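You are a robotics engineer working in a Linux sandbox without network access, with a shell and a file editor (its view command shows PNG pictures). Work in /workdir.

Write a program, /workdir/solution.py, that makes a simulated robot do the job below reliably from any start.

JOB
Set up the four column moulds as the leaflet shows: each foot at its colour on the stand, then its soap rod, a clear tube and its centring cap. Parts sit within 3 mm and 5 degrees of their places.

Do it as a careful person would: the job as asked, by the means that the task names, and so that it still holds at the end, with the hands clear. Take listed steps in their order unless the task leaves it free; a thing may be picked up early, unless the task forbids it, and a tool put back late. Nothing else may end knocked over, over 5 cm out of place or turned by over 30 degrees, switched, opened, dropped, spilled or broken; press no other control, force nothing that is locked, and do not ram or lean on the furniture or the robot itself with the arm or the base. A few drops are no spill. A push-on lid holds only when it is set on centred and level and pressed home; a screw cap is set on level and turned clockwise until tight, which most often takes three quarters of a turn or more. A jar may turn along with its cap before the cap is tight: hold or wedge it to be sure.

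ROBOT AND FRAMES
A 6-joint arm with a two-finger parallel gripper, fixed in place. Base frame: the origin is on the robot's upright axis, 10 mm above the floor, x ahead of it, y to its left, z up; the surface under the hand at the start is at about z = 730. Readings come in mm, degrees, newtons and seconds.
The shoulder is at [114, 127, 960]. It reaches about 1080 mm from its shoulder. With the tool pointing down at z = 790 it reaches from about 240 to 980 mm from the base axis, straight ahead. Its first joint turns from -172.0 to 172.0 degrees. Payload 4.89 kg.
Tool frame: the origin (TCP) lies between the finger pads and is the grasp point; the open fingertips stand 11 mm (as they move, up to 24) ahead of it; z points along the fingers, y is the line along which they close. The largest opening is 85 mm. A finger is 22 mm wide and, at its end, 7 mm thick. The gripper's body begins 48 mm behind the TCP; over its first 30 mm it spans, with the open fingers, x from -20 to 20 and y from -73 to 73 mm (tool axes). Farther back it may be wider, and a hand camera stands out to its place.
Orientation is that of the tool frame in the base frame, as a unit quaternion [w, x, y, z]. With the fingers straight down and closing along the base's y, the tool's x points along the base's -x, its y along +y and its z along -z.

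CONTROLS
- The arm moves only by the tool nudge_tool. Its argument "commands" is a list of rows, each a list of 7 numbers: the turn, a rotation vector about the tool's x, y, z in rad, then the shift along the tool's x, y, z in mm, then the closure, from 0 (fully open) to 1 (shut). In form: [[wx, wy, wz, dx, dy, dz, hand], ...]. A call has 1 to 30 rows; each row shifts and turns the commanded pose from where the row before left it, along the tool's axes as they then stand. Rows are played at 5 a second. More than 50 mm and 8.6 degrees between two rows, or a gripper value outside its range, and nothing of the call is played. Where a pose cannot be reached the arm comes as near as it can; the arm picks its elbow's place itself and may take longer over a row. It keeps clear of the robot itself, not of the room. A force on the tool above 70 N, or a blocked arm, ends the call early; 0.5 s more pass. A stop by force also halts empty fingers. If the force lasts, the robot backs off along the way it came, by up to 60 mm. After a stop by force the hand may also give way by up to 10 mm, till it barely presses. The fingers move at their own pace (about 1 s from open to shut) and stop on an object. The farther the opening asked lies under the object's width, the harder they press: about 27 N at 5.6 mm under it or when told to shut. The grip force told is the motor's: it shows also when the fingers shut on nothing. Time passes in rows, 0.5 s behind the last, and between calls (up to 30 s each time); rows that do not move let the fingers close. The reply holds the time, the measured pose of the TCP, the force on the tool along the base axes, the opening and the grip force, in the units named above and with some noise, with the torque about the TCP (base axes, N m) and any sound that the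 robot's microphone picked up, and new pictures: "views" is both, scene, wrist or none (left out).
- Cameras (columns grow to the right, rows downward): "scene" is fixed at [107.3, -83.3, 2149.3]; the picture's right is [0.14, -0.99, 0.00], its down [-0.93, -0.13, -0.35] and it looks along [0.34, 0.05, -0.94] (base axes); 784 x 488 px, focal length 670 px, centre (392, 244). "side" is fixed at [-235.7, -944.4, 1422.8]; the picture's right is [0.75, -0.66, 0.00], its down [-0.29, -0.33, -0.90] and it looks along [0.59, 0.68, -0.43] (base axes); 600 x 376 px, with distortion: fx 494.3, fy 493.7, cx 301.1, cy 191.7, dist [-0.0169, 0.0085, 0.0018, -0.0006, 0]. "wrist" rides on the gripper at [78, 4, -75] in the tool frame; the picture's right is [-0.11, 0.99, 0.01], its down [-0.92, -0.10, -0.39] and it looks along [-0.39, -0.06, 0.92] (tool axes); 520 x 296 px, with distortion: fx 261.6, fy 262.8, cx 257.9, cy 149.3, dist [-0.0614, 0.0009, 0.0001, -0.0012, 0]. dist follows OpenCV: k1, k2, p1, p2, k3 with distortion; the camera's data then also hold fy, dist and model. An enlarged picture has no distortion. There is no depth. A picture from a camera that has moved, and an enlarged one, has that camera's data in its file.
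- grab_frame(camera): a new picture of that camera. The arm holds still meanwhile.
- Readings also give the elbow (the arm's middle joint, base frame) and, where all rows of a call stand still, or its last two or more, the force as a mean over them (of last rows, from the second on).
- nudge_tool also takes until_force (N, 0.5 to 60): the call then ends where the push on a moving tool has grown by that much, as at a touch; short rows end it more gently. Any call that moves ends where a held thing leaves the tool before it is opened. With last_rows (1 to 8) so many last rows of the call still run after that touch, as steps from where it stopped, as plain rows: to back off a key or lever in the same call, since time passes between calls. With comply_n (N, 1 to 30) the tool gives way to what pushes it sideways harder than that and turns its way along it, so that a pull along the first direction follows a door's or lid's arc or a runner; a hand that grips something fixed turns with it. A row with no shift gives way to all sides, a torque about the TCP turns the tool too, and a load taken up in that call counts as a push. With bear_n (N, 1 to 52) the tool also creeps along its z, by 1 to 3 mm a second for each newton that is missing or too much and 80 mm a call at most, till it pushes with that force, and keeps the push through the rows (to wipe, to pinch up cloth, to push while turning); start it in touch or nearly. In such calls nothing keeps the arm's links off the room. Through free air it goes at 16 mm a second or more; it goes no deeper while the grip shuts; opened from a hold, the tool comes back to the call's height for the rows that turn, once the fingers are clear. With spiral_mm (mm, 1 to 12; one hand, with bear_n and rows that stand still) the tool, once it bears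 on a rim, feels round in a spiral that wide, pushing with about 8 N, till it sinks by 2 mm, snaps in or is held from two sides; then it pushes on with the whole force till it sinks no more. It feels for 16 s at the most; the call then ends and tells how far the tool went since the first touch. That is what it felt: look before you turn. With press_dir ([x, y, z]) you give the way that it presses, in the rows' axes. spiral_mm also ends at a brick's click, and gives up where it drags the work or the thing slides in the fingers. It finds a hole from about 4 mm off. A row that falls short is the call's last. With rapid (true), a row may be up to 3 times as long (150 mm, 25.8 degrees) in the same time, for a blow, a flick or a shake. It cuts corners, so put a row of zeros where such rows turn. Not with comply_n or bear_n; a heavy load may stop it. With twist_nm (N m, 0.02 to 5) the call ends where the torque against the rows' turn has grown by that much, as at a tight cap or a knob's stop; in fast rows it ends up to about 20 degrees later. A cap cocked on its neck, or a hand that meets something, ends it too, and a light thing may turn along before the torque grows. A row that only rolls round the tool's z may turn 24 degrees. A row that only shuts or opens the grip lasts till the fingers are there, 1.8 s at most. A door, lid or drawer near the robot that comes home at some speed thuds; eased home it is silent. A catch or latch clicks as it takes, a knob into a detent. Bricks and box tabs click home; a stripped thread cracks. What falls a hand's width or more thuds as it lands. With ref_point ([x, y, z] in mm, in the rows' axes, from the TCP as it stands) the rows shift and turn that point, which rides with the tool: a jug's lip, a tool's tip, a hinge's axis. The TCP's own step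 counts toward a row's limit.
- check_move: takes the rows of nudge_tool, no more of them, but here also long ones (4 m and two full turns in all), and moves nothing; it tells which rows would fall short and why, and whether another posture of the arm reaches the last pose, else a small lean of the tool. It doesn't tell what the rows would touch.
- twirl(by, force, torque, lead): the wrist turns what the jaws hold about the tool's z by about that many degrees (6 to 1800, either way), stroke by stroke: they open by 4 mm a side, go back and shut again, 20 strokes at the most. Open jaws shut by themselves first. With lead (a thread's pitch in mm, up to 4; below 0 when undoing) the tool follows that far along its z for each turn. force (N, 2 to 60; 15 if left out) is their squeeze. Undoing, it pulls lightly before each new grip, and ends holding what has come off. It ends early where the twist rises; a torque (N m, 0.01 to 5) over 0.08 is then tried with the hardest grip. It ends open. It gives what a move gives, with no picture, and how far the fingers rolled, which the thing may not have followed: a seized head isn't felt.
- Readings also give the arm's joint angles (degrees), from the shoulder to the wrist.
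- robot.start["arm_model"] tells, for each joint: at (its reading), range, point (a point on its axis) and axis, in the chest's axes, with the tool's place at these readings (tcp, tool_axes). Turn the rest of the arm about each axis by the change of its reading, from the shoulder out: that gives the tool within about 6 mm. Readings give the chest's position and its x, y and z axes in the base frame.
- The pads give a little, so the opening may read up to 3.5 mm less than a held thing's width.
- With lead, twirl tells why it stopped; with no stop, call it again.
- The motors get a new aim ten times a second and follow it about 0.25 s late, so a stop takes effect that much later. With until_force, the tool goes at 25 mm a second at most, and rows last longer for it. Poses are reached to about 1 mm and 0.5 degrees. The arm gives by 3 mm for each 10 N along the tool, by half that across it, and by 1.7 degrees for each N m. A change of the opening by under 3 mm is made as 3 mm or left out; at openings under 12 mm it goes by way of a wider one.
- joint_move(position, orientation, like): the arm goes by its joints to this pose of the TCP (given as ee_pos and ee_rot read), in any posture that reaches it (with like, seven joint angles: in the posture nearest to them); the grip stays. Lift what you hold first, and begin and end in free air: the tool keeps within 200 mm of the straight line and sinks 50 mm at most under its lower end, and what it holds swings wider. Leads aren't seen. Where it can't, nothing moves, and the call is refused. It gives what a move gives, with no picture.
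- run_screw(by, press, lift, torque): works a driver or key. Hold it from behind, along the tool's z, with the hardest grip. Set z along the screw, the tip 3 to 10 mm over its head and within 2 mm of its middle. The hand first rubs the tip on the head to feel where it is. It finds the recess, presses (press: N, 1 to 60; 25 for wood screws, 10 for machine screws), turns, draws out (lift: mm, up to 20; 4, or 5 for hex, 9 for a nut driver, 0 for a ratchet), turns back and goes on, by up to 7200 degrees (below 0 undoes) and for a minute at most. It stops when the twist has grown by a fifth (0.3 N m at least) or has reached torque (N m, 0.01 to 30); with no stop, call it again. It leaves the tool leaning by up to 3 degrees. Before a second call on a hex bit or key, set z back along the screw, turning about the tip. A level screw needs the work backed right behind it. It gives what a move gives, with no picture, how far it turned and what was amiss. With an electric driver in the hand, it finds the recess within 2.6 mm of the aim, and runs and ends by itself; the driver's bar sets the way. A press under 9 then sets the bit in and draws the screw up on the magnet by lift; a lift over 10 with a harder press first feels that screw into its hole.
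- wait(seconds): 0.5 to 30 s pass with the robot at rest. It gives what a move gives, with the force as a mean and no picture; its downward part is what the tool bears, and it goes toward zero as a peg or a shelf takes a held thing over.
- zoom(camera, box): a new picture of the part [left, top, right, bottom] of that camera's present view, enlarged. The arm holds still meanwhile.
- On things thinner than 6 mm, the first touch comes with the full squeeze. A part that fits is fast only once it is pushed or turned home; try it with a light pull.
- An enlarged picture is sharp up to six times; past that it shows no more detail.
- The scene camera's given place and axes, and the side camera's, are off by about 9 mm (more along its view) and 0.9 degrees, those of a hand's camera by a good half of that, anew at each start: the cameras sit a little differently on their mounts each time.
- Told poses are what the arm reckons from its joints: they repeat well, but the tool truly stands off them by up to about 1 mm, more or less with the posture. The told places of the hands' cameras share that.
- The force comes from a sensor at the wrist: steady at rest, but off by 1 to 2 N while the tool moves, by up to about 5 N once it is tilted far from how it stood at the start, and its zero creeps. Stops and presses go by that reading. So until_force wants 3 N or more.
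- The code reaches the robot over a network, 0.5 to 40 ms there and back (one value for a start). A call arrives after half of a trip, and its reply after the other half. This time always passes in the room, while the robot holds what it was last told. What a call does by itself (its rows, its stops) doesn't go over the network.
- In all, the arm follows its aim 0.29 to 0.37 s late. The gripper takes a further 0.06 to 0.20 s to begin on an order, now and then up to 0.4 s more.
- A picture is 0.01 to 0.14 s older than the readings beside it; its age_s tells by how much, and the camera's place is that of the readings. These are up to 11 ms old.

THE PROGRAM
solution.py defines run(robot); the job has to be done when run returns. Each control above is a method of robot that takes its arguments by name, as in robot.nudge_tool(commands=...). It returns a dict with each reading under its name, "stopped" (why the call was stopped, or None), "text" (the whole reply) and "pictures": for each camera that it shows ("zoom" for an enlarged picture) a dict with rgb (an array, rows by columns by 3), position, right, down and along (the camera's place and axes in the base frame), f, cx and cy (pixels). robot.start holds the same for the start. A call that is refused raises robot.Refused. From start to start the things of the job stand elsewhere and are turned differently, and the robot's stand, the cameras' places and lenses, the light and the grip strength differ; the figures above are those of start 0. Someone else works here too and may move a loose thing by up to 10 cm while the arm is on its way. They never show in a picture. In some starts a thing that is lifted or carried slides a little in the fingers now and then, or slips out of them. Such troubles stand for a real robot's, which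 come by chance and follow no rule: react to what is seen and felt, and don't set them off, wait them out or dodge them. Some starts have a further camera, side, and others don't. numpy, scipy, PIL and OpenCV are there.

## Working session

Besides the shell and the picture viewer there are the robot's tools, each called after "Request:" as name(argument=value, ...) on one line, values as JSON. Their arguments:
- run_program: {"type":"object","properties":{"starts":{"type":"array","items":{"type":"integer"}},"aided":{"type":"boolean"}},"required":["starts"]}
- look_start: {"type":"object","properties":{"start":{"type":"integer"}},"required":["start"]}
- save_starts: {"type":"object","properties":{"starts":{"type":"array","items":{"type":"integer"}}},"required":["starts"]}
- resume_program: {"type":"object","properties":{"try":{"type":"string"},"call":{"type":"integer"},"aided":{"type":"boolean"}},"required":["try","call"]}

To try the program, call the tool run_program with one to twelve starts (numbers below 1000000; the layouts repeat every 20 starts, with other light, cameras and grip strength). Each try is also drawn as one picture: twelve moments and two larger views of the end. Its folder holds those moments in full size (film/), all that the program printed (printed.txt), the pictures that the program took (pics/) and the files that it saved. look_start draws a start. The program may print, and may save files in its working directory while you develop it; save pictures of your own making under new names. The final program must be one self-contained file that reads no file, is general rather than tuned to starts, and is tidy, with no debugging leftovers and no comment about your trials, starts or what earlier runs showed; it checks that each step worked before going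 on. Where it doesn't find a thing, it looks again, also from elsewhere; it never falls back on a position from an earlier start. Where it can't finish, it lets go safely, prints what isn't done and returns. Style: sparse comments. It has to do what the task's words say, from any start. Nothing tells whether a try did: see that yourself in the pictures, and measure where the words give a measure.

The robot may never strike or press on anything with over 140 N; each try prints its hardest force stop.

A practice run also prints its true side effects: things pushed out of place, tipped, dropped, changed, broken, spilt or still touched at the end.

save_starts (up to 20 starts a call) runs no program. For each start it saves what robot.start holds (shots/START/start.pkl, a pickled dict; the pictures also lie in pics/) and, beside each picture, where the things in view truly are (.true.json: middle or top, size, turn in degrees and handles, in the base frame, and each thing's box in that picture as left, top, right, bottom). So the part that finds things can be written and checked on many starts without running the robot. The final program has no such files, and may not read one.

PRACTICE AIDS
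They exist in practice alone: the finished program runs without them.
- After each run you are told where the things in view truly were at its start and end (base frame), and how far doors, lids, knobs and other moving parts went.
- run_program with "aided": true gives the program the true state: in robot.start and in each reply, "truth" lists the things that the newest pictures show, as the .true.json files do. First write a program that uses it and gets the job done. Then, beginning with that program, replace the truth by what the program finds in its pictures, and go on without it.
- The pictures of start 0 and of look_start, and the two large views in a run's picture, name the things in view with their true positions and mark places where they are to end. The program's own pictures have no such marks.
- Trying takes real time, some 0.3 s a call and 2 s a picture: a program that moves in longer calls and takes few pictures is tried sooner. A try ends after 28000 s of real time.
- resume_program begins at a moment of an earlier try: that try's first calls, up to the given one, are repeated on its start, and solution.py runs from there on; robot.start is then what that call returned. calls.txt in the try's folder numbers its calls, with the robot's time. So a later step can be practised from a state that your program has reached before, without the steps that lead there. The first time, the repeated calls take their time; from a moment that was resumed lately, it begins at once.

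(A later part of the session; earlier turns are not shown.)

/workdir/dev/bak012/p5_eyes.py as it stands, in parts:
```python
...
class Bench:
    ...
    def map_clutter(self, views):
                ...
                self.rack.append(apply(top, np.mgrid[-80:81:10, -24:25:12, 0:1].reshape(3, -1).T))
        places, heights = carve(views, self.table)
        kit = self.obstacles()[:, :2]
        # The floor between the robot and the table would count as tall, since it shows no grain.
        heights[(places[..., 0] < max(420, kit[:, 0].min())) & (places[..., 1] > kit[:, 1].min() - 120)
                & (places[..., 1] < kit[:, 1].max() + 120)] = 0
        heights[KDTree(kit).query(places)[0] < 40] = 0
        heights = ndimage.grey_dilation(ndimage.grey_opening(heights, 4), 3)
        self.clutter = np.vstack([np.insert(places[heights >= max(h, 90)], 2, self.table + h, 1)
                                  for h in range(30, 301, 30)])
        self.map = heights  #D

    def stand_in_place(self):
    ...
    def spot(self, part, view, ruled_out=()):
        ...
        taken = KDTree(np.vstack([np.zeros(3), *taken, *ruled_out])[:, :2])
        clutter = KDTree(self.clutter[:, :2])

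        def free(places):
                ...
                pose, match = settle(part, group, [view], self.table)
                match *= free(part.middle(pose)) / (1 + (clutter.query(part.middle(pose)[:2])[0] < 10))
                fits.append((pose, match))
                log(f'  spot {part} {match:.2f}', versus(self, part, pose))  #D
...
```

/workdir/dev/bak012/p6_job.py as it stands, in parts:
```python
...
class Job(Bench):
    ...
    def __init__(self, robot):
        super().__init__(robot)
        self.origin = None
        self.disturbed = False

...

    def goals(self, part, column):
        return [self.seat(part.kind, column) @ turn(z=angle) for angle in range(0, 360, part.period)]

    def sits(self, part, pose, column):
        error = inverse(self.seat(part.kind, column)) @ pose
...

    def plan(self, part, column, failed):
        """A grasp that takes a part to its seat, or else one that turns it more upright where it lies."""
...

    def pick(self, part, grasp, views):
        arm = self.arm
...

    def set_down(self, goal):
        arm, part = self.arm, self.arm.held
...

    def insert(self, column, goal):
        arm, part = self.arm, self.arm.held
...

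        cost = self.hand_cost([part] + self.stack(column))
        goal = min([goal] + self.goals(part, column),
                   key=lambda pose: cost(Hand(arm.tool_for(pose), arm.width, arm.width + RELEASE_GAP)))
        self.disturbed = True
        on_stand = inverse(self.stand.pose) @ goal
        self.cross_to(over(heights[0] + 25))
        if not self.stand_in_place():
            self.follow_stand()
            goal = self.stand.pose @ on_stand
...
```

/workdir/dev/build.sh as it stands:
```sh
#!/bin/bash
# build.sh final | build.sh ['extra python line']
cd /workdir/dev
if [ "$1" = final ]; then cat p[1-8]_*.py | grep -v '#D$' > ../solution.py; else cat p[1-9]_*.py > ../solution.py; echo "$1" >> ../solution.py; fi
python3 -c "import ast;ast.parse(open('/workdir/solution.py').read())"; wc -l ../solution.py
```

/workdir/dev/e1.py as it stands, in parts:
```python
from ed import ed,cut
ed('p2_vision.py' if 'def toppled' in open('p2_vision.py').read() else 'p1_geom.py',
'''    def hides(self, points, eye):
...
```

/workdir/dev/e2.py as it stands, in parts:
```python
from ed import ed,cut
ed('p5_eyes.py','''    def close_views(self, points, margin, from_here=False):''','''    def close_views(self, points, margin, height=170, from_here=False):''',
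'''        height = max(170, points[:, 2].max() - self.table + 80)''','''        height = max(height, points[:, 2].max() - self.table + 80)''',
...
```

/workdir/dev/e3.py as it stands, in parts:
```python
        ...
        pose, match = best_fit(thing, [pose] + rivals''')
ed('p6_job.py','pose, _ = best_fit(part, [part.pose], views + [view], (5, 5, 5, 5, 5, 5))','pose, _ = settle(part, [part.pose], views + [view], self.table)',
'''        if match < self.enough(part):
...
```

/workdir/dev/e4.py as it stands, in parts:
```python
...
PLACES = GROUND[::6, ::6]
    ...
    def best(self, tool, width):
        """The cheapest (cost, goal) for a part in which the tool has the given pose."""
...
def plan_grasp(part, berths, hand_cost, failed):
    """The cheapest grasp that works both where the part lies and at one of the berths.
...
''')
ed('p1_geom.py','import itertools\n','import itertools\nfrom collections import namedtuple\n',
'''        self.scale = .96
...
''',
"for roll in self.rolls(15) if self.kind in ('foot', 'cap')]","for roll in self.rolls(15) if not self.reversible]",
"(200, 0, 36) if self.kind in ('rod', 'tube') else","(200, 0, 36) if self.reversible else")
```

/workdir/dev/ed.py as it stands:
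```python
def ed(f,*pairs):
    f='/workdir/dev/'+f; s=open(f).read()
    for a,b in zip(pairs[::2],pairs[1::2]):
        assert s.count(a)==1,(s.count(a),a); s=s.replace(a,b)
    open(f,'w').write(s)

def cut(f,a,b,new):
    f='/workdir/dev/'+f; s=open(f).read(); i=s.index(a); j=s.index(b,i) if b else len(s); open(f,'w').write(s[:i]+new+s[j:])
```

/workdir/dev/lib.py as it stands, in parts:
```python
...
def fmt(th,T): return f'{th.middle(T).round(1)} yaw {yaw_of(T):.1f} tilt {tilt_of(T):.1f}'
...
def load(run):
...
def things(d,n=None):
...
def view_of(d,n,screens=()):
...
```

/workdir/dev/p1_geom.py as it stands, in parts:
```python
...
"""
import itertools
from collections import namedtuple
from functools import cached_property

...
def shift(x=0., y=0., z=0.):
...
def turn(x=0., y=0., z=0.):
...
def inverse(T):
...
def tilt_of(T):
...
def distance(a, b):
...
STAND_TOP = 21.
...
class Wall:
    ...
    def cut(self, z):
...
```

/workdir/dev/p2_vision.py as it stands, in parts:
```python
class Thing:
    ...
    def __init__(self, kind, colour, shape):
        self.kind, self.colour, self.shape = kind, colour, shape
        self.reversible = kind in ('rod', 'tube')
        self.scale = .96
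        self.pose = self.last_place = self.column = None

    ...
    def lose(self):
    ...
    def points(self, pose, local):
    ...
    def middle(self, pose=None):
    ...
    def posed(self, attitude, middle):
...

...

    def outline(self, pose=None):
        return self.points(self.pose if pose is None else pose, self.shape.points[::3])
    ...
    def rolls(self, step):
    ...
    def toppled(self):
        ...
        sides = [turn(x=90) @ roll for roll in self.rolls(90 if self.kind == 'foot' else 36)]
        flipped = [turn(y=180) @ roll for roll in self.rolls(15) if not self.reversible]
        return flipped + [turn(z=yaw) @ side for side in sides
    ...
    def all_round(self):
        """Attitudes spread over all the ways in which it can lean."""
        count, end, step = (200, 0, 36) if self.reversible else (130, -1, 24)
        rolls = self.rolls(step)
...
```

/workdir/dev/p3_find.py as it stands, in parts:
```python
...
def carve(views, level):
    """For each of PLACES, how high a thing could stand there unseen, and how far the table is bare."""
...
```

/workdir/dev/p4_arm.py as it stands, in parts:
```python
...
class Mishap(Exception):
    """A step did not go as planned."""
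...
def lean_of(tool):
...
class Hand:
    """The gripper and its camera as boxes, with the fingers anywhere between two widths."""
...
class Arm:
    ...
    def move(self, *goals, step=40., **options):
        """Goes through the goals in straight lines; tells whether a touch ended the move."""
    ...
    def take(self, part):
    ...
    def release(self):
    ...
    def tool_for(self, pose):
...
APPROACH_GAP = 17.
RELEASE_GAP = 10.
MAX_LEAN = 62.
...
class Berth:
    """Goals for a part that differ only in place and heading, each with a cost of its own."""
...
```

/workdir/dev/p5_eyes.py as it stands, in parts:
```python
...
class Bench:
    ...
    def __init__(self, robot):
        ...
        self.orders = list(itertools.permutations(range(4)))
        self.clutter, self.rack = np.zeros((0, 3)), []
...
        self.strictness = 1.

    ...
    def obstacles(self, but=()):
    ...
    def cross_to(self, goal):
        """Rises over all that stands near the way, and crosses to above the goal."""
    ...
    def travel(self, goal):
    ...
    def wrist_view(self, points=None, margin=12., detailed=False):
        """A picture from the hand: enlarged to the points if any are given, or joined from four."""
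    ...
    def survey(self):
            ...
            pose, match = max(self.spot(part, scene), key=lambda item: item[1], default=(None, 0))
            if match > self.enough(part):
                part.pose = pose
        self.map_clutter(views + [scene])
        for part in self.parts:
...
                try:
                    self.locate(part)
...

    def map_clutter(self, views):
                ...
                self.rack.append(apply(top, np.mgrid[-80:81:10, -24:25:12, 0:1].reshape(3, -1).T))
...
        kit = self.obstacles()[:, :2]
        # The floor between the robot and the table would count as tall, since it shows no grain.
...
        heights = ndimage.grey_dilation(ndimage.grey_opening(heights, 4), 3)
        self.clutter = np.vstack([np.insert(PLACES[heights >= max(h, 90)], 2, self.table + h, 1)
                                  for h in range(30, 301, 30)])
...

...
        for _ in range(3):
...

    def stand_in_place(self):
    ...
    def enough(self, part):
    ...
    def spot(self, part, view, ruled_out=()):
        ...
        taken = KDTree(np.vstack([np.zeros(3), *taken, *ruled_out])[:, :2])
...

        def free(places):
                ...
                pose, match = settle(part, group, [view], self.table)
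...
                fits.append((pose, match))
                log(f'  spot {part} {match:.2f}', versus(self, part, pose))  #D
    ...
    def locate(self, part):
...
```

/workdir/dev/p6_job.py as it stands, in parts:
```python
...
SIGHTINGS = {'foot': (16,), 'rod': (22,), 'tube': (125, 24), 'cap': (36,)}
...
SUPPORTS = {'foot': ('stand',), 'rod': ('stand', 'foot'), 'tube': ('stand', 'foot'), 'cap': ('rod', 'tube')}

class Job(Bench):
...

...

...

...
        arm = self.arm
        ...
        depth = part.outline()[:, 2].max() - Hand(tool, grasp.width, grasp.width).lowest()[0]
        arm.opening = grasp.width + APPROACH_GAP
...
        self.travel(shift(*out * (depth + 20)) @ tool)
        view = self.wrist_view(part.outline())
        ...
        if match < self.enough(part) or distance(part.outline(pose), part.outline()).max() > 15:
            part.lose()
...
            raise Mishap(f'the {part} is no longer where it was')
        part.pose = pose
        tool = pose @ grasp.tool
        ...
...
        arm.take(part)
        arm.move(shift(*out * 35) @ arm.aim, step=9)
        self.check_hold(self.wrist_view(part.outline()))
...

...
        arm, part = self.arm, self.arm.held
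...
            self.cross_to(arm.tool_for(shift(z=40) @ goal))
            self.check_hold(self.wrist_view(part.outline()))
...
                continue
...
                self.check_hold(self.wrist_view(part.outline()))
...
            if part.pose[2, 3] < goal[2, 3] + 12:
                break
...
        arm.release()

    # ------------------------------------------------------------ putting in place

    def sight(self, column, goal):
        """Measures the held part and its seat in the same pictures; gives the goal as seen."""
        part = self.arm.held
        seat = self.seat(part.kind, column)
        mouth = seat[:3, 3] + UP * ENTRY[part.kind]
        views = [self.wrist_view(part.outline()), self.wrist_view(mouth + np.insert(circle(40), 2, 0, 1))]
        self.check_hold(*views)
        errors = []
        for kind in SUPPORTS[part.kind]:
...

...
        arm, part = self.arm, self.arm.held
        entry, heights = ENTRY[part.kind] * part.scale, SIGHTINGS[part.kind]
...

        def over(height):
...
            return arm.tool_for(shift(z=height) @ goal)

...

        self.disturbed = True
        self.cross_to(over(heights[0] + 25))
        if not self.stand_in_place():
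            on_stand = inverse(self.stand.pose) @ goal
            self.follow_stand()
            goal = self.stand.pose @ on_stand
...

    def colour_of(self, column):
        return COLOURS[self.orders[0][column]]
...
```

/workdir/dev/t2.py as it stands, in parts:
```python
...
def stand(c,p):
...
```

```bash
cd /workdir/dev && cat > e5.py <<'EOF'
from ed import *
ed('p1_geom.py','import itertools\n','import itertools\nfrom collections import namedtuple\n')
ed('p2_vision.py',
'''        self.scale = .96
''','''        self.reversible = kind in ('rod', 'tube')
        self.scale = .96
''',
"for roll in self.rolls(15) if self.kind in ('foot', 'cap')]","for roll in self.rolls(15) if not self.reversible]",
"(200, 0, 36) if self.kind in ('rod', 'tube') else","(200, 0, 36) if self.reversible else",
'''    def outline(self, pose=None):''','''    def resting(self, attitude, place):
        pose = self.posed(attitude, place)
        return shift(z=place[2] - self.outline(pose)[:, 2].min()) @ pose

    def outline(self, pose=None):''')
ed('p5_eyes.py',
'''        self.clutter, self.rack = np.zeros((0, 3)), []
''','''        self.clutter, self.rack = np.zeros((0, 3)), []
        self.room = np.zeros(PLACES.shape[:2])
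''',
'''            if match > self.enough(part):
                part.pose = pose
        self.map_clutter(views + [scene])
''','''            if match > self.enough(part):
                part.pose = pose
        self.map_clutter(views + [scene])
        for part in self.parts:
            if part.pose is None or tilt_of(part.pose) > 20:
                try:
                    self.locate(part)
                except Mishap as mishap:
                    print(f'At first sight {mishap}')
''',
'''        places, heights = carve(views, self.table)
''','''        heights, self.room = carve(views, self.table)
''',
'''        heights[(places[..., 0] < max(420, kit[:, 0].min())) & (places[..., 1] > kit[:, 1].min() - 120)
                & (places[..., 1] < kit[:, 1].max() + 120)] = 0
        heights[KDTree(kit).query(places)[0] < 40] = 0
''','''        heights[(PLACES[..., 0] < max(420, kit[:, 0].min())) & (PLACES[..., 1] > kit[:, 1].min() - 120)
                & (PLACES[..., 1] < kit[:, 1].max() + 120)] = 0
        heights[KDTree(kit).query(PLACES)[0] < 40] = 0
''',
"np.insert(places[heights >= max(h, 90)]","np.insert(PLACES[heights >= max(h, 90)]",
'''        self.map = heights  #D
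''','''        self.map = heights, self.room, self.clutter, self.rack  #D

    def free_spots(self, part):
        """Yields three roomy places on the bare table within easy reach."""
        room = np.minimum(self.room, KDTree(self.obstacles([part])[:, :2]).query(PLACES)[0])
        scores = np.minimum(room, 120) - abs(distance(PLACES, 0) - 640) / 8
        for _ in range(3):
            spot = PLACES.reshape(-1, 2)[scores.argmax()]
            scores[distance(PLACES, spot) < 100] -= 25
            log('   free', spot, room.ravel()[distance(PLACES, spot).argmin()])  #D
            yield np.r_[spot, self.table]
''',
'''        clutter = KDTree(self.clutter[:, :2])
''','''        misleading = KDTree(np.vstack([self.clutter] + [self.stand.outline()] * part.shape.clear)[:, :2])
''',
'''                match *= free(part.middle(pose)) / (1 + (clutter.query(part.middle(pose)[:2])[0] < 10))
''','''                match *= free(part.middle(pose)) / (1 + (misleading.query(part.middle(pose)[:2])[0] < 10))
''')
ed('p5_eyes.py','''        misleading = KDTree(np.vstack([self.clutter] + [self.stand.outline()] * part.shape.clear)[:, :2])
''','''        pockets = self.stand.points(self.stand.pose, np.mgrid[-150:151:10, -30:41:10, 0:1].reshape(3, -1).T)
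        misleading = KDTree(np.vstack([self.clutter] + [pockets] * part.shape.clear)[:, :2])
''')

ed('p6_job.py',
'''        self.origin = None
''','',
'''SUPPORTS = {''','''SEAT_LEAN = {'foot': 50., 'rod': 33., 'tube': 33., 'cap': 50.}
SUPPORTS = {''',
'''    def goals(self, part, column):
        return [self.seat(part.kind, column) @ turn(z=angle) for angle in range(0, 360, part.period)]

''','')
cut('p6_job.py','    def plan(self, part, column, failed):','    def pick(self','''    def seat_berth(self, part, column, slack=0):
        goals = [(0, self.seat(part.kind, column) @ turn(z=angle)) for angle in range(0, 360, part.period)]
        return Berth(goals, self.table + STAND_TOP * part.scale, SEAT_LEAN[part.kind] + slack,
                     self.hand_cost([part] + self.stack(column)))

    def table_berths(self, part):
        """The ways to set a part down for a new grasp: upright, on a side, upside down or as it is held."""
        hand_cost = self.hand_cost([part])
        places = [shift(*spot) @ turn(z=yaw) for spot in self.free_spots(part) for yaw in range(0, 360, 45)]
        next_grasps = np.array([hand_cost(Hand(place @ shift(z=40) @ turn(y=235), 50, 70)) for place in places])
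        ways = [(14, np.eye(4)), (14 if part.reversible else 80, turn(y=180))]
        ways += [(45 + next_grasps, turn(y=90) @ turn(z=roll)) for roll in range(0, 360, 90 if part.kind == 'foot' else 15)]
        if part is self.arm.held:
            ways.append((150, turn(y=180) @ self.arm.hold))
        return [Berth(zip(cost + np.zeros(len(places)), places @ part.resting(attitude, np.zeros(3))),
                      self.table, MAX_LEAN, hand_cost) for cost, attitude in ways]

''')
ed('p6_job.py',
"    def pick(self, part, grasp, views):","    def pick(self, part, grasp, views, failed):",
'''        arm.opening = grasp.width + APPROACH_GAP
        self.travel(''','''        arm.opening = grasp.width + APPROACH_GAP
        failed.append(tool)
        self.travel(''',
'''            part.lose()
            raise Mishap(f'the {part} is no longer''','''            part.lose()
            failed.pop()
            raise Mishap(f'the {part} is no longer''',
'''        arm.take(part)
''','''        failed.pop()
        arm.take(part)
''')
cut('p6_job.py','    def set_down(self, goal):','    # ------------------------------------------------------------ putting in place','''    def set_down(self):
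        """Puts the held part on a free spot of the table, as upright as the hold allows."""
        arm, part = self.arm, self.arm.held
        for _ in range(4):
            options = [berth.best(inverse(arm.hold), arm.width) for berth in self.table_berths(part)]
            cost, goal = min(options, key=lambda option: option[0])
            if cost == np.inf:
                raise Mishap(f'there is no room to set the {part} down')
            log(f'  set down cost {cost:.1f} lean {lean_of(arm.tool_for(goal)):.0f} tilt {tilt_of(goal):.0f}', goal[:3, 3])  #D
            self.cross_to(arm.tool_for(shift(z=40) @ goal))
            self.check_hold(self.wrist_view(part.outline()))
            if tilt_of(part.pose @ inverse(goal)) > 10:
                continue
            if not arm.move(arm.tool_for(shift(z=20) @ goal), step=10, until_force=6):
                self.check_hold(self.wrist_view(part.outline()))
                arm.move(*(arm.tool_for(shift(z=z) @ goal) for z in (10, -8)), step=2, until_force=4)
            log('  down', part.pose[:3, 3] - goal[:3, 3], tilt_of(part.pose @ inverse(goal)))  #D
            if part.pose[2, 3] < goal[2, 3] + 12:
                break
            self.room[distance(PLACES, goal[:2, 3]) < 70] = 0
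        arm.release()

''')
ed('p6_job.py',
"    def insert(self, column, goal):","    def insert(self, column):",
'''        def over(height):
            return''','''        berth = self.seat_berth(part, column, slack=12)
        _, goal = berth.best(inverse(arm.hold), arm.width)

        def over(height):
            if goal is None or lean_of(arm.tool_for(goal)) > berth.max_lean:
                raise Mishap(f'the {part} has turned too far in the fingers')
            return''',
'''        entry, heights = ENTRY[part.kind] * part.scale, SIGHTINGS[part.kind]

''','''        entry, heights = ENTRY[part.kind] * part.scale, SIGHTINGS[part.kind]
''',
'''        cost = self.hand_cost([part] + self.stack(column))
        goal = min([goal] + self.goals(part, column),
                   key=lambda pose: cost(Hand(arm.tool_for(pose), arm.width, arm.width + RELEASE_GAP)))
        self.disturbed = True
        on_stand = inverse(self.stand.pose) @ goal
        self.cross_to(over(heights[0] + 25))
        if not self.stand_in_place():
''','''        self.disturbed = True
        self.cross_to(over(heights[0] + 25))
        if not self.stand_in_place():
            on_stand = inverse(self.stand.pose) @ goal
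''')
cut('p6_job.py','''        for _ in range(3):
            views = self.locate(part)''','    def colour_of','''        for _ in range(4):
            views = self.locate(part)
            seat = self.seat_berth(part, column)
            grasp = plan_grasp(part, [seat] + self.table_berths(part), self.hand_cost([part]), failed)
            self.pick(part, grasp, views, failed)
            if grasp.berth is seat:
                self.insert(column)
                self.arm.release()
                self.withdraw()
                if self.confirm(part, column, from_here=True):
                    return
                break
            self.set_down()
            self.withdraw()
        raise Mishap(f'the {part} does not sit in its place')

    def recover(self):
        """Sets down what the hand holds and lifts the hand clear."""
        for _ in range(3):
            try:
                if self.arm.held:
                    self.set_down()
                elif self.arm.opening == 0:
                    self.arm.release()
                return self.withdraw()
            except (Mishap, self.robot.Refused) as mishap:
                print(f'While letting go: {mishap}')

''')
EOF
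python3 e5.py && ./build.sh
```

```text
1667 ../solution.py
```

```bash
cd /workdir/dev && python3 - <<'EOF'
from ed import *
cut('p6_job.py','    def recover(self):','    def colour_of','''    def recover(self):
        """Sets down what the hand holds, if need be right where it is, and lifts the hand clear."""
        arm = self.arm
        for attempt in range(4):
            try:
                if arm.held and attempt < 2:
                    self.set_down()
                elif arm.held and attempt == 2:
                    arm.move(shift(z=self.table - arm.held.outline()[:, 2].min()) @ arm.aim, step=5, until_force=4)
                if arm.opening == 0:
                    arm.release()
                return self.withdraw()
            except (Mishap, self.robot.Refused) as mishap:
                print(f'While letting go: {mishap}')

''')
open('lib.py','a').write('''
def fake_job(run,n):
    d=load(run); T=things(d,17); j=Job.__new__(Job); j.stand,j.parts,j.table,j.rack,j.clutter,j.strictness=T[0],T[1:],d['table'],[],np.zeros((0,3)),1.
    class A: held=None
    j.arm=A(); j.d=d
    j.map_clutter([view_of(d,k) for k in list(range(8))+[16]]); things(d,n)
    for p in j.parts: p.column=next((c for c in range(4) if p.pose is not None and j.sits(p,p.pose,c)),None)
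    return j
def versus(j,th,pose=None): return fmt(th,th.pose if pose is None else pose)
''')
EOF
sed -n 123,134p ../runs/012_start7/log.txt | cut -c1-120
cat > t30.py <<'EOF'
exec(open('lib.py').read())
j=fake_job('012_start7',60)
def plan(part,col,failed=[]):
    t=time.time()
    try: g=plan_grasp(part,[j.seat_berth(part,col)]+j.table_berths(part),j.hand_cost([part]),failed)
    except Mishap as m: print(m); return
    print('   time',round(time.time()-t,1)); return g
def log(*a):
    if 'free' not in a[0] or V: print(*a)
def chain(part,col):
    print('---',part,fmt(part,part.pose))
    for k in range(4):
        g=plan(part,col)
        if g is None or g.berth.floor>j.table: break
        j.arm.held,j.arm.hold=part,inverse(g.tool); t=time.time()
        c,goal=min([b.best(g.tool,g.width) for b in j.table_berths(part)],key=lambda o:o[0]); j.arm.held=None
        part.pose=goal; print('   set down',round(c,1),fmt(part,goal),round(time.time()-t,1))
V=True; list(j.free_spots(None)); V=False
P=j.parts
chain(P[4],0)
for p,col,att in ((P[0],0,turn(y=180)),(P[0],0,turn(x=90)),(P[0],0,np.eye(4)),(P[7],3,turn(y=90)),(P[5],1,turn(x=90)),(P[12],0,turn(y=90)),(P[12],0,turn(x=90)),(P[9],1,turn(y=180)),(P[12],0,np.eye(4))):
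    keep_=p.pose; p.pose=p.resting(turn(z=20)@att,np.array([600,-50,j.table])); chain(p,col); p.pose=keep_
EOF
python3 t30.py
```

```text
344 == rod 0
348   confirm yellow foot 0.64 [1.0] [ 0.3 -0.5  1.6] #56 t0.6 ERR [-0.4 -0.1  1.2] 0.6
350   spot yellow rod 0.10 #57 t6.7 ERR [-30.8  73.6  31.2] -8.0
350   spot yellow rod 0.08 #57 t2.3 ERR [-18.1 -35.1  35.0] -17.6
350   spot yellow rod 0.07 #57 t0.9 ERR [ 2.0 29.3 31.8] -17.6
350   spot yellow rod 0.05 #57 t1.8 ERR [-24.6  44.7  34.1] -5.1
350   spot yellow rod 0.05 #57 t1.6 ERR [-6.2 -9.6 33.8] -5.3
350   spot yellow rod 0.66 #57 t79.9 ERR [-0.9  0.2  0.3] 33.5
369   examine yellow rod 0.69 #60 t77.2 ERR [-1.0  0.3  1.1] 35.4
369   plan cost 154.4 lean 26 60 w 24.1
386   hover 0.72 [ 0.2 -0.0 -0.7] #61 t77.3 ERR [-0.8  0.2  0.4] 35.4
391    stop row 10: the force on the tool chan [547.7, -224.6, 790.1] [0.9, -0.3, 1.0] 40.8
   free [ 440. -605.] 102.62187875886896
   free [680. 340.] 103.98317171542712
   free [560. 370.] 89.33784192602818
--- yellow rod [ 535.1 -262.8  760.3] yaw 166.5 tilt 79.9
  plan cost 51.5 lean 35 45 w 25.4 berth 1 at [ 0.    8.37 59.81]
   time 0.9
   set down 19.1 [680.  340.  789.4] yaw 135.0 tilt 0.0 0.3
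  plan cost 0.0 lean 0 0 w 24.1 berth 0 at [-1.21  0.39 99.57]
   time 0.3
--- yellow foot [600.  -50.  754.2] yaw 0.0 tilt 180.0
  plan cost 106.7 lean 0 0 w 51.4 berth 2 at [-0.   0.   7.6]
   time 0.7
   set down 80.0 [ 875.  -335.   754.2] yaw 0.0 tilt 180.0 0.2
  plan cost 106.6 lean 0 0 w 51.4 berth 2 at [-0.   0.   7.6]
   time 0.5
   set down 80.0 [ 875.  -335.   754.2] yaw 0.0 tilt 180.0 0.2
  plan cost 106.6 lean 0 0 w 51.4 berth 2 at [-0.   0.   7.6]
   time 0.5
   set down 80.0 [ 875.  -335.   754.2] yaw 0.0 tilt 180.0 0.2
  plan cost 106.6 lean 0 0 w 51.4 berth 2 at [-0.   0.   7.6]
   time 0.5
   set down 80.0 [ 875.  -335.   754.2] yaw 0.0 tilt 180.0 0.2
--- yellow foot [600.  -50.  763.7] yaw 20.0 tilt 90.0
  plan cost 26.4 lean 45 45 w 41.9 berth 0 at [ 0.   16.95 44.57]
   time 0.1
--- yellow foot [600.  -50.  754.2] yaw 20.0 tilt 0.0
  plan cost 2.3 lean 0 0 w 41.9 berth 0 at [-0.    0.   43.32]
   time 0.2
--- green rod [600.  -50.  745.7] yaw 20.0 tilt 90.0
  plan cost 43.8 lean 30 60 w 26.7 berth 1 at [-20.45   0.   101.35]
   time 0.4
   set down 23.0 [560.  370.  789.4] yaw 45.0 tilt 0.0 0.2
  plan cost 0.4 lean 0 0 w 15.0 berth 0 at [-0.   -0.   99.91]
   time 0.2
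--- red rod [600.  -50.  749.4] yaw 20.0 tilt 90.0
  plan cost 39.9 lean 45 45 w 24.8 berth 1 at [  0.    15.3  104.85]
   time 0.4
   set down 19.1 [ 875.  -335.   789.4] yaw 45.0 tilt 0.0 0.2
  plan cost 4.1 lean 15 15 w 22.3 berth 0 at [ 0.48  4.11 99.32]
   time 0.2
--- tube [600.  -50.  762.4] yaw 20.0 tilt 90.0
  plan cost 35.0 lean 30 60 w 48.8 berth 1 at [-6.22  0.   75.99]
   time 0.4
   set down 23.1 [ 875.  -335.   780.9] yaw -90.0 tilt 0.0 0.2
  plan cost 0.0 lean 0 0 w 48.8 berth 0 at [-0.   -0.   79.58]
   time 0.4
--- tube [600.  -50.  762.4] yaw 20.0 tilt 90.0
  plan cost 19.3 lean 60 30 w 48.8 berth 0 at [ 0.    3.59 78.62]
   time 0.3
--- red cap [600.  -50.  745.6] yaw 0.0 tilt 180.0
  plan cost 102.7 lean 0 0 w 55.3 berth 2 at [ 0.    0.   -6.69]
   time 2.5
   set down 80.0 [ 875.  -335.   745.6] yaw 0.0 tilt 180.0 0.2
  plan cost 102.6 lean 0 0 w 55.3 berth 2 at [ 0.    0.   -6.69]
   time 1.5
   set down 80.0 [ 875.  -335.   745.6] yaw 0.0 tilt 180.0 0.2
  plan cost 102.6 lean 0 0 w 55.3 berth 2 at [ 0.    0.   -6.69]
   time 1.6
   set down 80.0 [ 875.  -335.   745.6] yaw 0.0 tilt 180.0 0.2
  plan cost 102.6 lean 0 0 w 55.3 berth 2 at [ 0.    0.   -6.69]
   time 1.6
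   set down 80.0 [ 875.  -335.   745.6] yaw 0.0 tilt 180.0 0.2
--- tube [600.  -50.  780.9] yaw 20.0 tilt 0.0
  plan cost 0.0 lean 0 0 w 48.8 berth 0 at [-0.    0.   79.58]
   time 0.4
```

```bash
cd /workdir/dev && python3 - <<'EOF'
from ed import *
ed('p5_eyes.py',"np.minimum(room, 120) - abs(distance(PLACES, 0) - 640) / 8","np.minimum(room, 85) - abs(distance(PLACES, 0) - 640) / 8",
"scores[distance(PLACES, spot) < 100] -= 25","scores[distance(PLACES, spot) < 150] -= 25")
ed('p6_job.py',"14 if part.reversible else 80","14 if part.reversible else 130","ways.append((150,","ways.append((200,",
"        ways = [(14, np.eye(4))","        log('   next', next_grasps.round())  #D\n        ways = [(14, np.eye(4))")
EOF
sed -i "s/if 'free' not in a\[0\] or V/if ('free' not in a[0] and 'next' not in a[0]) or V/; s/V=True; list(j.free_spots(None))/V=True; j.table_berths(j.parts[0])/" t30.py; python3 t30.py
```

```text
   free [545. 370.] 85.03675675847475
   free [ 440. -590.] 88.77640452282351
   free [695. 325.] 95.6882960450232
   next [  7. 398. 403. 409. 200.   0.   0.   0.   0.  72. 202.   0.  69. 342.  inf  inf  inf  inf 331. 201.  inf   0.   0. 267.]
--- yellow rod [ 535.1 -262.8  760.3] yaw 166.5 tilt 79.9
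  plan cost 51.4 lean 35 45 w 25.4 berth 1 at [ 0.    8.37 59.81]
   time 0.9
   set down 19.1 [695.  325.  789.4] yaw 90.0 tilt 0.0 0.3
  plan cost 0.1 lean 0 0 w 24.1 berth 0 at [ 1.21  0.39 99.57]
   time 0.3
--- yellow foot [600.  -50.  754.2] yaw 0.0 tilt 180.0
  plan cost 81.9 lean 30 60 w 51.4 berth 4 at [-0.    4.23  6.97]
   time 0.3
   set down 54.3 [455.  -35.  763.7] yaw -45.0 tilt 90.0 0.2
  plan cost 23.8 lean 60 30 w 41.9 berth 0 at [ 0.   10.51 45.83]
   time 0.1
--- yellow foot [600.  -50.  763.7] yaw 20.0 tilt 90.0
  plan cost 26.4 lean 45 45 w 41.9 berth 0 at [ 0.   16.95 44.57]
   time 0.1
--- yellow foot [600.  -50.  754.2] yaw 20.0 tilt 0.0
  plan cost 2.3 lean 0 0 w 41.9 berth 0 at [-0.    0.   43.32]
   time 0.2
--- green rod [600.  -50.  745.7] yaw 20.0 tilt 90.0
  plan cost 43.8 lean 30 60 w 26.7 berth 1 at [-20.45   0.   101.35]
   time 0.4
   set down 23.0 [545.  370.  789.4] yaw 45.0 tilt 0.0 0.2
  plan cost 0.4 lean 0 0 w 15.0 berth 0 at [-0.   -0.   99.91]
   time 0.2
--- red rod [600.  -50.  749.4] yaw 20.0 tilt 90.0
  plan cost 39.9 lean 45 45 w 24.8 berth 1 at [  0.    15.3  104.85]
   time 0.4
   set down 19.1 [545.  370.  789.4] yaw 135.0 tilt 0.0 0.2
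  plan cost 0.2 lean 0 0 w 22.3 berth 0 at [ 2.3   2.22 99.67]
   time 0.2
--- tube [600.  -50.  762.4] yaw 20.0 tilt 90.0
  plan cost 34.9 lean 30 60 w 48.8 berth 1 at [-6.22  0.   75.99]
   time 0.4
   set down 23.1 [455.  -35.  780.9] yaw -45.0 tilt 0.0 0.2
  plan cost 0.0 lean 0 0 w 48.8 berth 0 at [-0.   -0.   79.58]
   time 0.3
--- tube [600.  -50.  762.4] yaw 20.0 tilt 90.0
  plan cost 19.3 lean 60 30 w 48.8 berth 0 at [ 0.    3.59 78.62]
   time 0.3
--- red cap [600.  -50.  745.6] yaw 0.0 tilt 180.0
  plan cost 80.6 lean 30 60 w 55.3 berth 12 at [ 7.77  7.77 -9.52]
   time 0.6
   set down 54.3 [455.  -35.  765.6] yaw -0.0 tilt 90.0 0.3
  plan cost 19.5 lean 45 45 w 55.3 berth 0 at [ 2.96  2.96 13.72]
   time 0.1
--- tube [600.  -50.  780.9] yaw 20.0 tilt 0.0
  plan cost 0.0 lean 0 0 w 48.8 berth 0 at [-0.    0.   79.58]
   time 0.4
```

```bash
cd /workdir/dev && python3 - <<'EOF'
from ed import *
ed('p6_job.py',"        log('   next', next_grasps.round())  #D\n","")
ed('p5_eyes.py',"            log('   free', spot, room.ravel()[distance(PLACES, spot).argmin()])  #D\n","")
open('p9_debug.py','a').write('''import faulthandler  #D
_run = run  #D
def run(robot):  #D
    faulthandler.dump_traceback_later(4500, exit=True, file=open('hang.txt', 'w'))  #D
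    try: _run(robot)  #D
    finally: faulthandler.cancel_dump_traceback_later()  #D
''')
EOF
./build.sh 'DROPS.update([int(_rng.integers(4))+4*k for k in range(4)])'
```

```text
1675 ../solution.py
```

Request:
run_program(starts=[15,9,12,17], aided=true)

```text
start 15: the program ran to its end; ended at 1026 s after 537 calls; force stops 0; side effects: none; picture: runs/013_start15/film.png
truly, at the start (base frame, mm): column mould stand middle [490.0, -258.0, 754.0], turned 167.0 degrees; yellow mould foot middle [536.0, 22.0, 768.0], turned 84.0 degrees; yellow soap star rod middle [435.0, -419.0, 806.0], turned -39.0 degrees; clear mould tube middle [333.0, -490.0, 795.0], turned 138.0 degrees; yellow centring cap middle [532.0, 122.0, 759.0], turned 7.0 degrees; red mould foot middle [622.0, 21.0, 768.0], turned -165.0 degrees; red soap heart rod middle [585.0, -436.0, 806.0], turned -37.0 degrees; clear mould tube middle [415.0, -515.0, 795.0], turned -78.0 degrees; red centring cap middle [622.0, 131.0, 759.0], turned -144.0 degrees; purple mould foot middle [362.0, 96.0, 768.0], turned 160.0 degrees; purple soap hexagon rod middle [358.0, -412.0, 806.0], turned -26.0 degrees; clear mould tube middle [477.0, -500.0, 795.0], turned -146.0 degrees; purple centring cap middle [387.0, 159.0, 759.0], turned 108.0 degrees; green mould foot middle [448.0, 45.0, 768.0], turned 172.0 degrees; green soap leaf rod middle [509.0, -427.0, 806.0], turned -66.0 degrees; clear mould tube middle [558.0, -541.0, 795.0], turned -1.0 degrees
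truly, at the end (base frame, mm): column mould stand middle [490.0, -258.0, 754.0], turned 167.0 degrees; yellow mould foot middle [597.0, -291.0, 773.0], turned 167.0 degrees; yellow soap star rod middle [596.0, -290.0, 827.0], turned 23.0 degrees; clear mould tube middle [452.0, -257.0, 818.0], turned 177.0 degrees; yellow centring cap middle [596.0, -291.0, 859.0], turned 23.0 degrees; red mould foot middle [524.0, -274.0, 773.0], turned 167.0 degrees; red soap heart rod middle [524.0, -273.0, 827.0], turned 168.0 degrees; clear mould tube middle [524.0, -273.0, 818.0], turned -50.0 degrees; red centring cap middle [524.0, -274.0, 859.0], turned 167.0 degrees; purple mould foot middle [452.0, -257.0, 773.0], turned 167.0 degrees; purple soap hexagon rod middle [453.0, -258.0, 827.0], turned 47.0 degrees; clear mould tube middle [596.0, -291.0, 818.0], turned 155.0 degrees; purple centring cap middle [452.0, -257.0, 859.0], turned 47.0 degrees; green mould foot middle [380.0, -241.0, 773.0], turned 167.0 degrees; green soap leaf rod middle [381.0, -241.0, 827.0], turned -12.0 degrees; clear mould tube middle [380.0, -241.0, 818.0], turned 26.0 degrees
yellow column: the yellow foot left the fingers
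yellow column: the yellow rod left the fingers
green column: the tube left the fingers
purple column: the purple cap left the fingers
All four moulds are set up.

start 9: the program ran to its end; ended at 3688 s after 1445 calls; force stops 0; side effects: none; picture: runs/013_start9/film.png
truly, at the start (base frame, mm): column mould stand middle [637.0, -9.0, 752.0], turned -3.0 degrees; yellow mould foot middle [665.0, 252.0, 766.0], turned -109.0 degrees; yellow soap star rod middle [582.0, -278.0, 803.0], turned -74.0 degrees; clear mould tube middle [484.0, -370.0, 792.0], turned 85.0 degrees; yellow centring cap middle [654.0, 353.0, 758.0], turned -62.0 degrees; red mould foot middle [476.0, 176.0, 766.0], turned 62.0 degrees; red soap heart rod middle [730.0, -292.0, 803.0], turned -17.0 degrees; clear mould tube middle [583.0, -355.0, 792.0], turned -70.0 degrees; red centring cap middle [756.0, 369.0, 758.0], turned 52.0 degrees; purple mould foot middle [577.0, 216.0, 766.0], turned -21.0 degrees; purple soap hexagon rod middle [506.0, -273.0, 803.0], turned 153.0 degrees; clear mould tube middle [677.0, -409.0, 792.0], turned 7.0 degrees; purple centring cap middle [462.0, 305.0, 758.0], turned -32.0 degrees; green mould foot middle [739.0, 243.0, 766.0], turned 137.0 degrees; green soap leaf rod middle [655.0, -284.0, 803.0], turned -50.0 degrees; clear mould tube middle [812.0, -368.0, 784.0], turned -122.0 degrees
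truly, at the end (base frame, mm): 
red column: the red foot left the fingers
purple column: the purple foot is no longer where it was
green column: the green rod left the fingers
green column: the tube left the fingers
yellow column: the yellow cap left the fingers
yellow column: the yellow cap does not sit in its place
yellow column: the yellow cap does not sit in its place
yellow column: the yellow cap does not sit in its place
yellow column: the yellow cap does not sit in its place
yellow column: the yellow cap left the fingers
purple column: the purple cap left the fingers
yellow column: the yellow cap does not sit in its place
yellow column: the yellow cap does not sit in its place
yellow column: the yellow cap does not sit in its place
yellow column: the yellow cap does not sit in its place
yellow column: the yellow cap does not sit in its place
yellow column: the yellow cap does not sit in its place
Not done: yellow cap

start 12: the program ran to its end; ended at 1091 s after 553 calls; force stops 0; side effects: none; picture: runs/013_start12/film.png
truly, at the start (base frame, mm): column mould stand middle [627.0, -99.0, 760.0], turned 10.0 degrees; yellow mould foot middle [671.0, 177.0, 775.0], turned 167.0 degrees; yellow soap star rod middle [560.0, -298.0, 815.0], turned -128.0 degrees; clear mould tube middle [506.0, -360.0, 803.0], turned -140.0 degrees; yellow centring cap middle [525.0, 325.0, 766.0], turned 178.0 degrees; red mould foot middle [520.0, 183.0, 774.0], turned -165.0 degrees; red soap heart rod middle [717.0, -269.0, 815.0], turned -29.0 degrees; clear mould tube middle [571.0, -419.0, 803.0], turned -60.0 degrees; red centring cap middle [786.0, 289.0, 766.0], turned -27.0 degrees; purple mould foot middle [768.0, 62.0, 767.0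], turned -146.0 degrees; purple soap hexagon rod middle [482.0, -313.0, 815.0], turned -22.0 degrees; clear mould tube middle [688.0, -464.0, 795.0], turned -144.0 degrees; purple centring cap middle [630.0, 297.0, 766.0], turned 105.0 degrees; green mould foot middle [598.0, 224.0, 775.0], turned 62.0 degrees; green soap leaf rod middle [639.0, -283.0, 815.0], turned 177.0 degrees; clear mould tube middle [744.0, -332.0, 803.0], turned -88.0 degrees
truly, at the end (base frame, mm): column mould stand middle [627.0, -99.0, 760.0], turned 10.0 degrees; yellow mould foot middle [511.0, -113.0, 780.0], turned 10.0 degrees; yellow soap star rod middle [511.0, -114.0, 837.0], turned 154.0 degrees; clear mould tube middle [740.0, -72.0, 828.0], turned -66.0 degrees; yellow centring cap middle [511.0, -112.0, 871.0], turned 154.0 degrees; red mould foot middle [588.0, -99.0, 780.0], turned 10.0 degrees; red soap heart rod middle [588.0, -99.0, 837.0], turned 10.0 degrees; clear mould tube middle [510.0, -112.0, 828.0], turned -32.0 degrees; red centring cap middle [588.0, -99.0, 871.0], turned 10.0 degrees; purple mould foot middle [664.0, -85.0, 780.0], turned 10.0 degrees; purple soap hexagon rod middle [664.0, -86.0, 837.0], turned 70.0 degrees; clear mould tube middle [664.0, -85.0, 828.0], turned -106.0 degrees; purple centring cap middle [664.0, -85.0, 871.0], turned 71.0 degrees; green mould foot middle [741.0, -72.0, 780.0], turned 10.0 degrees; green soap leaf rod middle [740.0, -72.0, 837.0], turned -169.0 degrees; clear mould tube middle [588.0, -99.0, 828.0], turned -56.0 degrees
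purple column: the purple foot left the fingers
green column: the green rod left the fingers
yellow column: the tube left the fingers
red column: the red cap left the fingers
All four moulds are set up.

start 17: the program ran to its end; ended at 1569 s after 725 calls; force stops 0; side effects: none; picture: runs/013_start17/film.png
truly, at the start (base frame, mm): column mould stand middle [632.0, -145.0, 749.0], turned 100.0 degrees; yellow mould foot middle [632.0, 86.0, 763.0], turned 18.0 degrees; yellow soap star rod middle [589.0, -381.0, 801.0], turned -18.0 degrees; clear mould tube middle [500.0, -432.0, 790.0], turned 173.0 degrees; yellow centring cap middle [602.0, 190.0, 755.0], turned -133.0 degrees; red mould foot middle [708.0, 83.0, 763.0], turned -129.0 degrees; red soap heart rod middle [739.0, -393.0, 801.0], turned -44.0 degrees; clear mould tube middle [558.0, -487.0, 790.0], turned -68.0 degrees; red centring cap middle [800.0, 234.0, 753.0], turned 47.0 degrees; purple mould foot middle [797.0, 118.0, 763.0], turned -136.0 degrees; purple soap hexagon rod middle [511.0, -377.0, 801.0], turned 51.0 degrees; clear mould tube middle [697.0, -519.0, 790.0], turned 65.0 degrees; purple centring cap middle [526.0, 212.0, 755.0], turned -5.0 degrees; green mould foot middle [540.0, 74.0, 763.0], turned 82.0 degrees; green soap leaf rod middle [663.0, -387.0, 801.0], turned 64.0 degrees; clear mould tube middle [760.0, -493.0, 790.0], turned 160.0 degrees
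truly, at the end (base frame, mm): column mould stand middle [632.0, -145.0, 749.0], turned 100.0 degrees; yellow mould foot middle [643.0, -256.0, 768.0], turned 100.0 degrees; yellow soap star rod middle [642.0, -257.0, 822.0], turned 100.0 degrees; clear mould tube middle [632.0, -182.0, 814.0], turned 175.0 degrees; yellow centring cap middle [643.0, -256.0, 855.0], turned 172.0 degrees; red mould foot middle [631.0, -183.0, 768.0], turned 100.0 degrees; red soap heart rod middle [631.0, -182.0, 822.0], turned 99.0 degrees; clear mould tube middle [618.0, -110.0, 814.0], turned -82.0 degrees; red centring cap middle [631.0, -182.0, 855.0], turned 99.0 degrees; purple mould foot middle [618.0, -110.0, 768.0], turned 100.0 degrees; purple soap hexagon rod middle [619.0, -110.0, 822.0], turned 100.0 degrees; clear mould tube middle [643.0, -256.0, 814.0], turned -147.0 degrees; purple centring cap middle [619.0, -110.0, 855.0], turned -81.0 degrees; green mould foot middle [606.0, -37.0, 768.0], turned 100.0 degrees; green soap leaf rod middle [605.0, -36.0, 822.0], turned 99.0 degrees; clear mould tube middle [605.0, -36.0, 814.0], turned 73.0 degrees
purple column: the purple foot left the fingers
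purple column: the purple foot is no longer where it was
yellow column: the yellow rod left the fingers
yellow column: the fingers did not close on the yellow rod as planned
yellow column: the fingers did not close on the yellow rod as planned
yellow column: the fingers did not get down to the yellow rod
yellow column: the fingers did not close on the yellow rod as planned
yellow column: the fingers did not close on the yellow rod as planned
green column: the fingers did not get down to the green rod
purple column: the purple cap left the fingers
yellow column: the fingers did not close on the yellow rod as planned
yellow column: the tube left the fingers
All four moulds are set up.
```

```bash
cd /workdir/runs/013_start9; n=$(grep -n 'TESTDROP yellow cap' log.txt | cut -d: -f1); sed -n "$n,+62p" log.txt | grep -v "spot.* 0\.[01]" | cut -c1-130
```

```text
sed: -e expression #1, char 1: unknown command: ','
```

```bash
cd /workdir/runs/013_start17 && n=$(grep -n 'TESTDROP yellow rod' log.txt | cut -d: -f1); sed -n "$n,+62p" log.txt | grep -v "spot.* 0\.[01]" | cut -c1-130; grep -B6 -A4 'get down to the green' log.txt | cut -c1-130
```

```text
342 TESTDROP yellow rod [ 615.9 -317.5  942.8]
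347 !! yellow column: the yellow rod left the fingers
350 == rod 0
353   confirm yellow foot 0.61 [0.9] [0.1 0.2 1.3] #65 t0.1 ERR [-0.1  0.5  1.1] -0.3
355   spot yellow rod 0.22 #66 t9.7 ERR [ 2.6  3.0 37.1] 16.7
355   spot yellow rod 0.20 #66 t14.7 ERR [-35.0   4.1  29.5] -6.0
355   spot yellow rod 0.48 #66 t90.7 ERR [-1.4 -0.7  3.4] -2.0
372   examine yellow rod 0.60 #69 t89.9 ERR [ 0.1 -1.0 -1.0] -0.0
372   plan cost 83.7 lean 18 9 w 24.1 berth 6 at [-17.3  11.0  89.4]
392   hover 0.62 [-0.0 -0.0  0.1] #70 t89.8 ERR [ 0.0 -1.0 -0.9] -0.2
397    stop row 8: the force on the tool chang [704.5, -323.9, 772.9] [-0.9, 1.2, -0.1] 40.9
400   grip 16.1 of 24.1 [-0.4, -0.5, 2.5]
402 !! yellow column: the fingers did not close on the yellow rod as planned
404 == rod 0
416   examine yellow rod 0.53 #73 t90.2 ERR [ 0.4 -0.1 -0.9] 34.9
416   plan cost 90.1 lean 17 0 w 24.1 berth 15 at [19.9  1.3 89.4]
436   hover 0.62 [-0.2 -0.2  0.4] #74 t89.9 ERR [ 0.2 -0.3 -0.5] -0.3
444    astray [-1.2 -1.0 -5.8] [ 0.0 -0.3 -0.2] "bow: [319.0, -155.8, 1259.0]\njoints allow a turn about the tool's z of: [200.0, 
444   grip 15.0 of 24.1 [-2.2, 4.7, 12.7]
446 !! yellow column: the fingers did not close on the yellow rod as planned
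448    astray [1.1 1.1 6.1] [ 0.0  0.0 -0.0] "6.1, -27.8]\nelbow: [300.1, -145.0, 1278.9]\njoints allow a turn about the tool's z 
448 == rod 0
460   examine yellow rod 0.57 #77 t89.9 ERR [-0.0 -0.7 -0.6] -0.2
460   plan cost 107.0 lean 35 30 w 24.1 berth 15 at [22.8  1.3 64.5]
481   hover 0.62 [ 0.0 -0.0  0.1] #78 t89.8 ERR [-0.0 -0.8 -0.5] -0.5
486    stop row 8: the force on the tool chang [678.9, -326.3, 779.0] [2.0, 0.3, 0.7] 40.9
486 !! yellow column: the fingers did not get down to the yellow rod
488 == rod 0
500   examine yellow rod 0.59 #81 t89.9 ERR [-0.0 -0.8 -0.6] -0.2
500   plan cost 113.7 lean 18 0 w 24.1 berth 15 at [20.5  1.3 89.4]
521   hover 0.65 [-0.0 -0.0  0.1] #82 t89.9 ERR [-0.1 -0.8 -0.5] -0.4
528    astray [-0.6 -1.3 -5.3] [-0.2 -0.3 -0.1] "bow: [318.0, -154.9, 1259.9]\njoints allow a turn about the tool's z of: [200.0, 
528   grip 15.0 of 24.1 [-2.8, 4.9, 12.3]
530 !! yellow column: the fingers did not close on the yellow rod as planned
532    astray [0.9 1.3 6.1] [-0.0  0.0 -0.0] "6.0, -27.7]\nelbow: [300.0, -143.9, 1279.9]\njoints allow a turn about the tool's z 
532 == rod 0
544   examine yellow rod 0.58 #85 t90.0 ERR [-0.4 -1.0 -0.5] -0.7
544   plan cost 136.5 lean 18 0 w 24.1 berth 15 at [20.6  1.3 89.4]
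565   hover 0.64 [-0.1  0.0 -0.0] #86 t90.0 ERR [-0.5 -1.0 -0.5] -0.8
572    astray [-0.8 -1.6 -4.5] [ 0.2 -0.2  0.2] "bow: [320.1, -154.1, 1258.8]\njoints allow a turn about the tool's z of: [200.0, 
572   grip 15.0 of 24.1 [-2.4, 3.5, 11.0]
574 !! yellow column: the fingers did not close on the yellow rod as planned
576    astray [0.2 1.6 4.3] [-0.3  0.5 -0.2] "6.7, -27.0]\nelbow: [300.9, -143.0, 1279.9]\njoints allow a turn about the tool's z 
576 == rod 1
578   inspect red rod 0.53 #87 t0.1 ERR [-0.8  0.8  2.4] -0.1
578   plan cost 0.3 lean 0 0 w 22.8 berth 0 at [-2.3  1.3 99.5]
587   hover 0.44 [ 0.8 -0.1 -1.9] #88 t0.1 ERR [-0.0  0.8  0.4] 0.4
594   grip 22.4 of 22.8 [0.2, 0.7, -0.2]
595   hold 0.58 [ 0.2  0.0 -0.5] [-0.1  0.1 -0.7] #89 t0.0 ERR [0.8 0.6 0.9] 1.0
600   stand 0.58 1.00 [0.1 0.1 0.4]
600   hold 0.61 [-0.3  0.1  0.2] [-0.0 -0.1 -0.0] #91 t0.1 ERR [-1.0  0.6  0.1] 0.6
605   hold 0.64 [0.2 0.0 0.0] [ 0.0  0.1 -0.1] #93 t0.1 ERR [-0.8  0.4  0.5] 0.7
605   support stand 0.61 [0.2 0.4 0.3] #93 t0.0 ERR [-0.1  0.7  0.6] -0.3
605   support red foot 0.52 [0.4 0.4 1.2] #93 t0.1 ERR [-0.2  0.9  0.9] -0.2
609   push -0.2 [0.1 0.3]
613   confirm red rod 0.59 [0.7] [0.2 0.6 0.9] #94 t0.1 ERR [-0.4  0.1  0.8] 1.0
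613 == rod 2
616   inspect purple rod 0.55 #95 t1.1 ERR [0.4 0.5 3.6] -0.5
616   plan cost 1.4 lean 1 0 w 20.6 berth 0 at [ 0.0  0.0 99.6]
622   hover 0.50 [ 0.2 -0.1 -2.5] #96 t0.1 ERR [0.6 0.3 1.1] -0.4
650 == rod 3
654   inspect green rod 0.14 #103 t9.2 ERR [-4.5 23.1  6.3] -76.8
667   examine green rod 0.45 #106 t31.5 ERR [ 0.4  0.3 -0.0] -0.3
667   plan cost 9.7 lean 31 15 w 15.0 berth 0 at [-0.6 -2.6 99.5]
685   hover 0.49 [ 0.0  0.0 -0.2] #107 t31.5 ERR [ 0.4  0.3 -0.2] -0.2
689    stop row 5: the force on the tool chang [676.7, -430.0, 871.0] [0.9, 0.7, 0.8] 33.2
689 !! green column: the fingers did not get down to the green rod
690 == rod 3
700   examine green rod 0.44 #110 t31.4 ERR [0.2 0.5 0.4] 0.2
700   plan cost 10.5 lean 16 15 w 26.6 berth 0 at [-2.6  0.0 99.0]
718   hover 0.53 [-0.1  0.0 -0.1] #111 t31.4 ERR [0.1 0.5 0.2] 0.2
```

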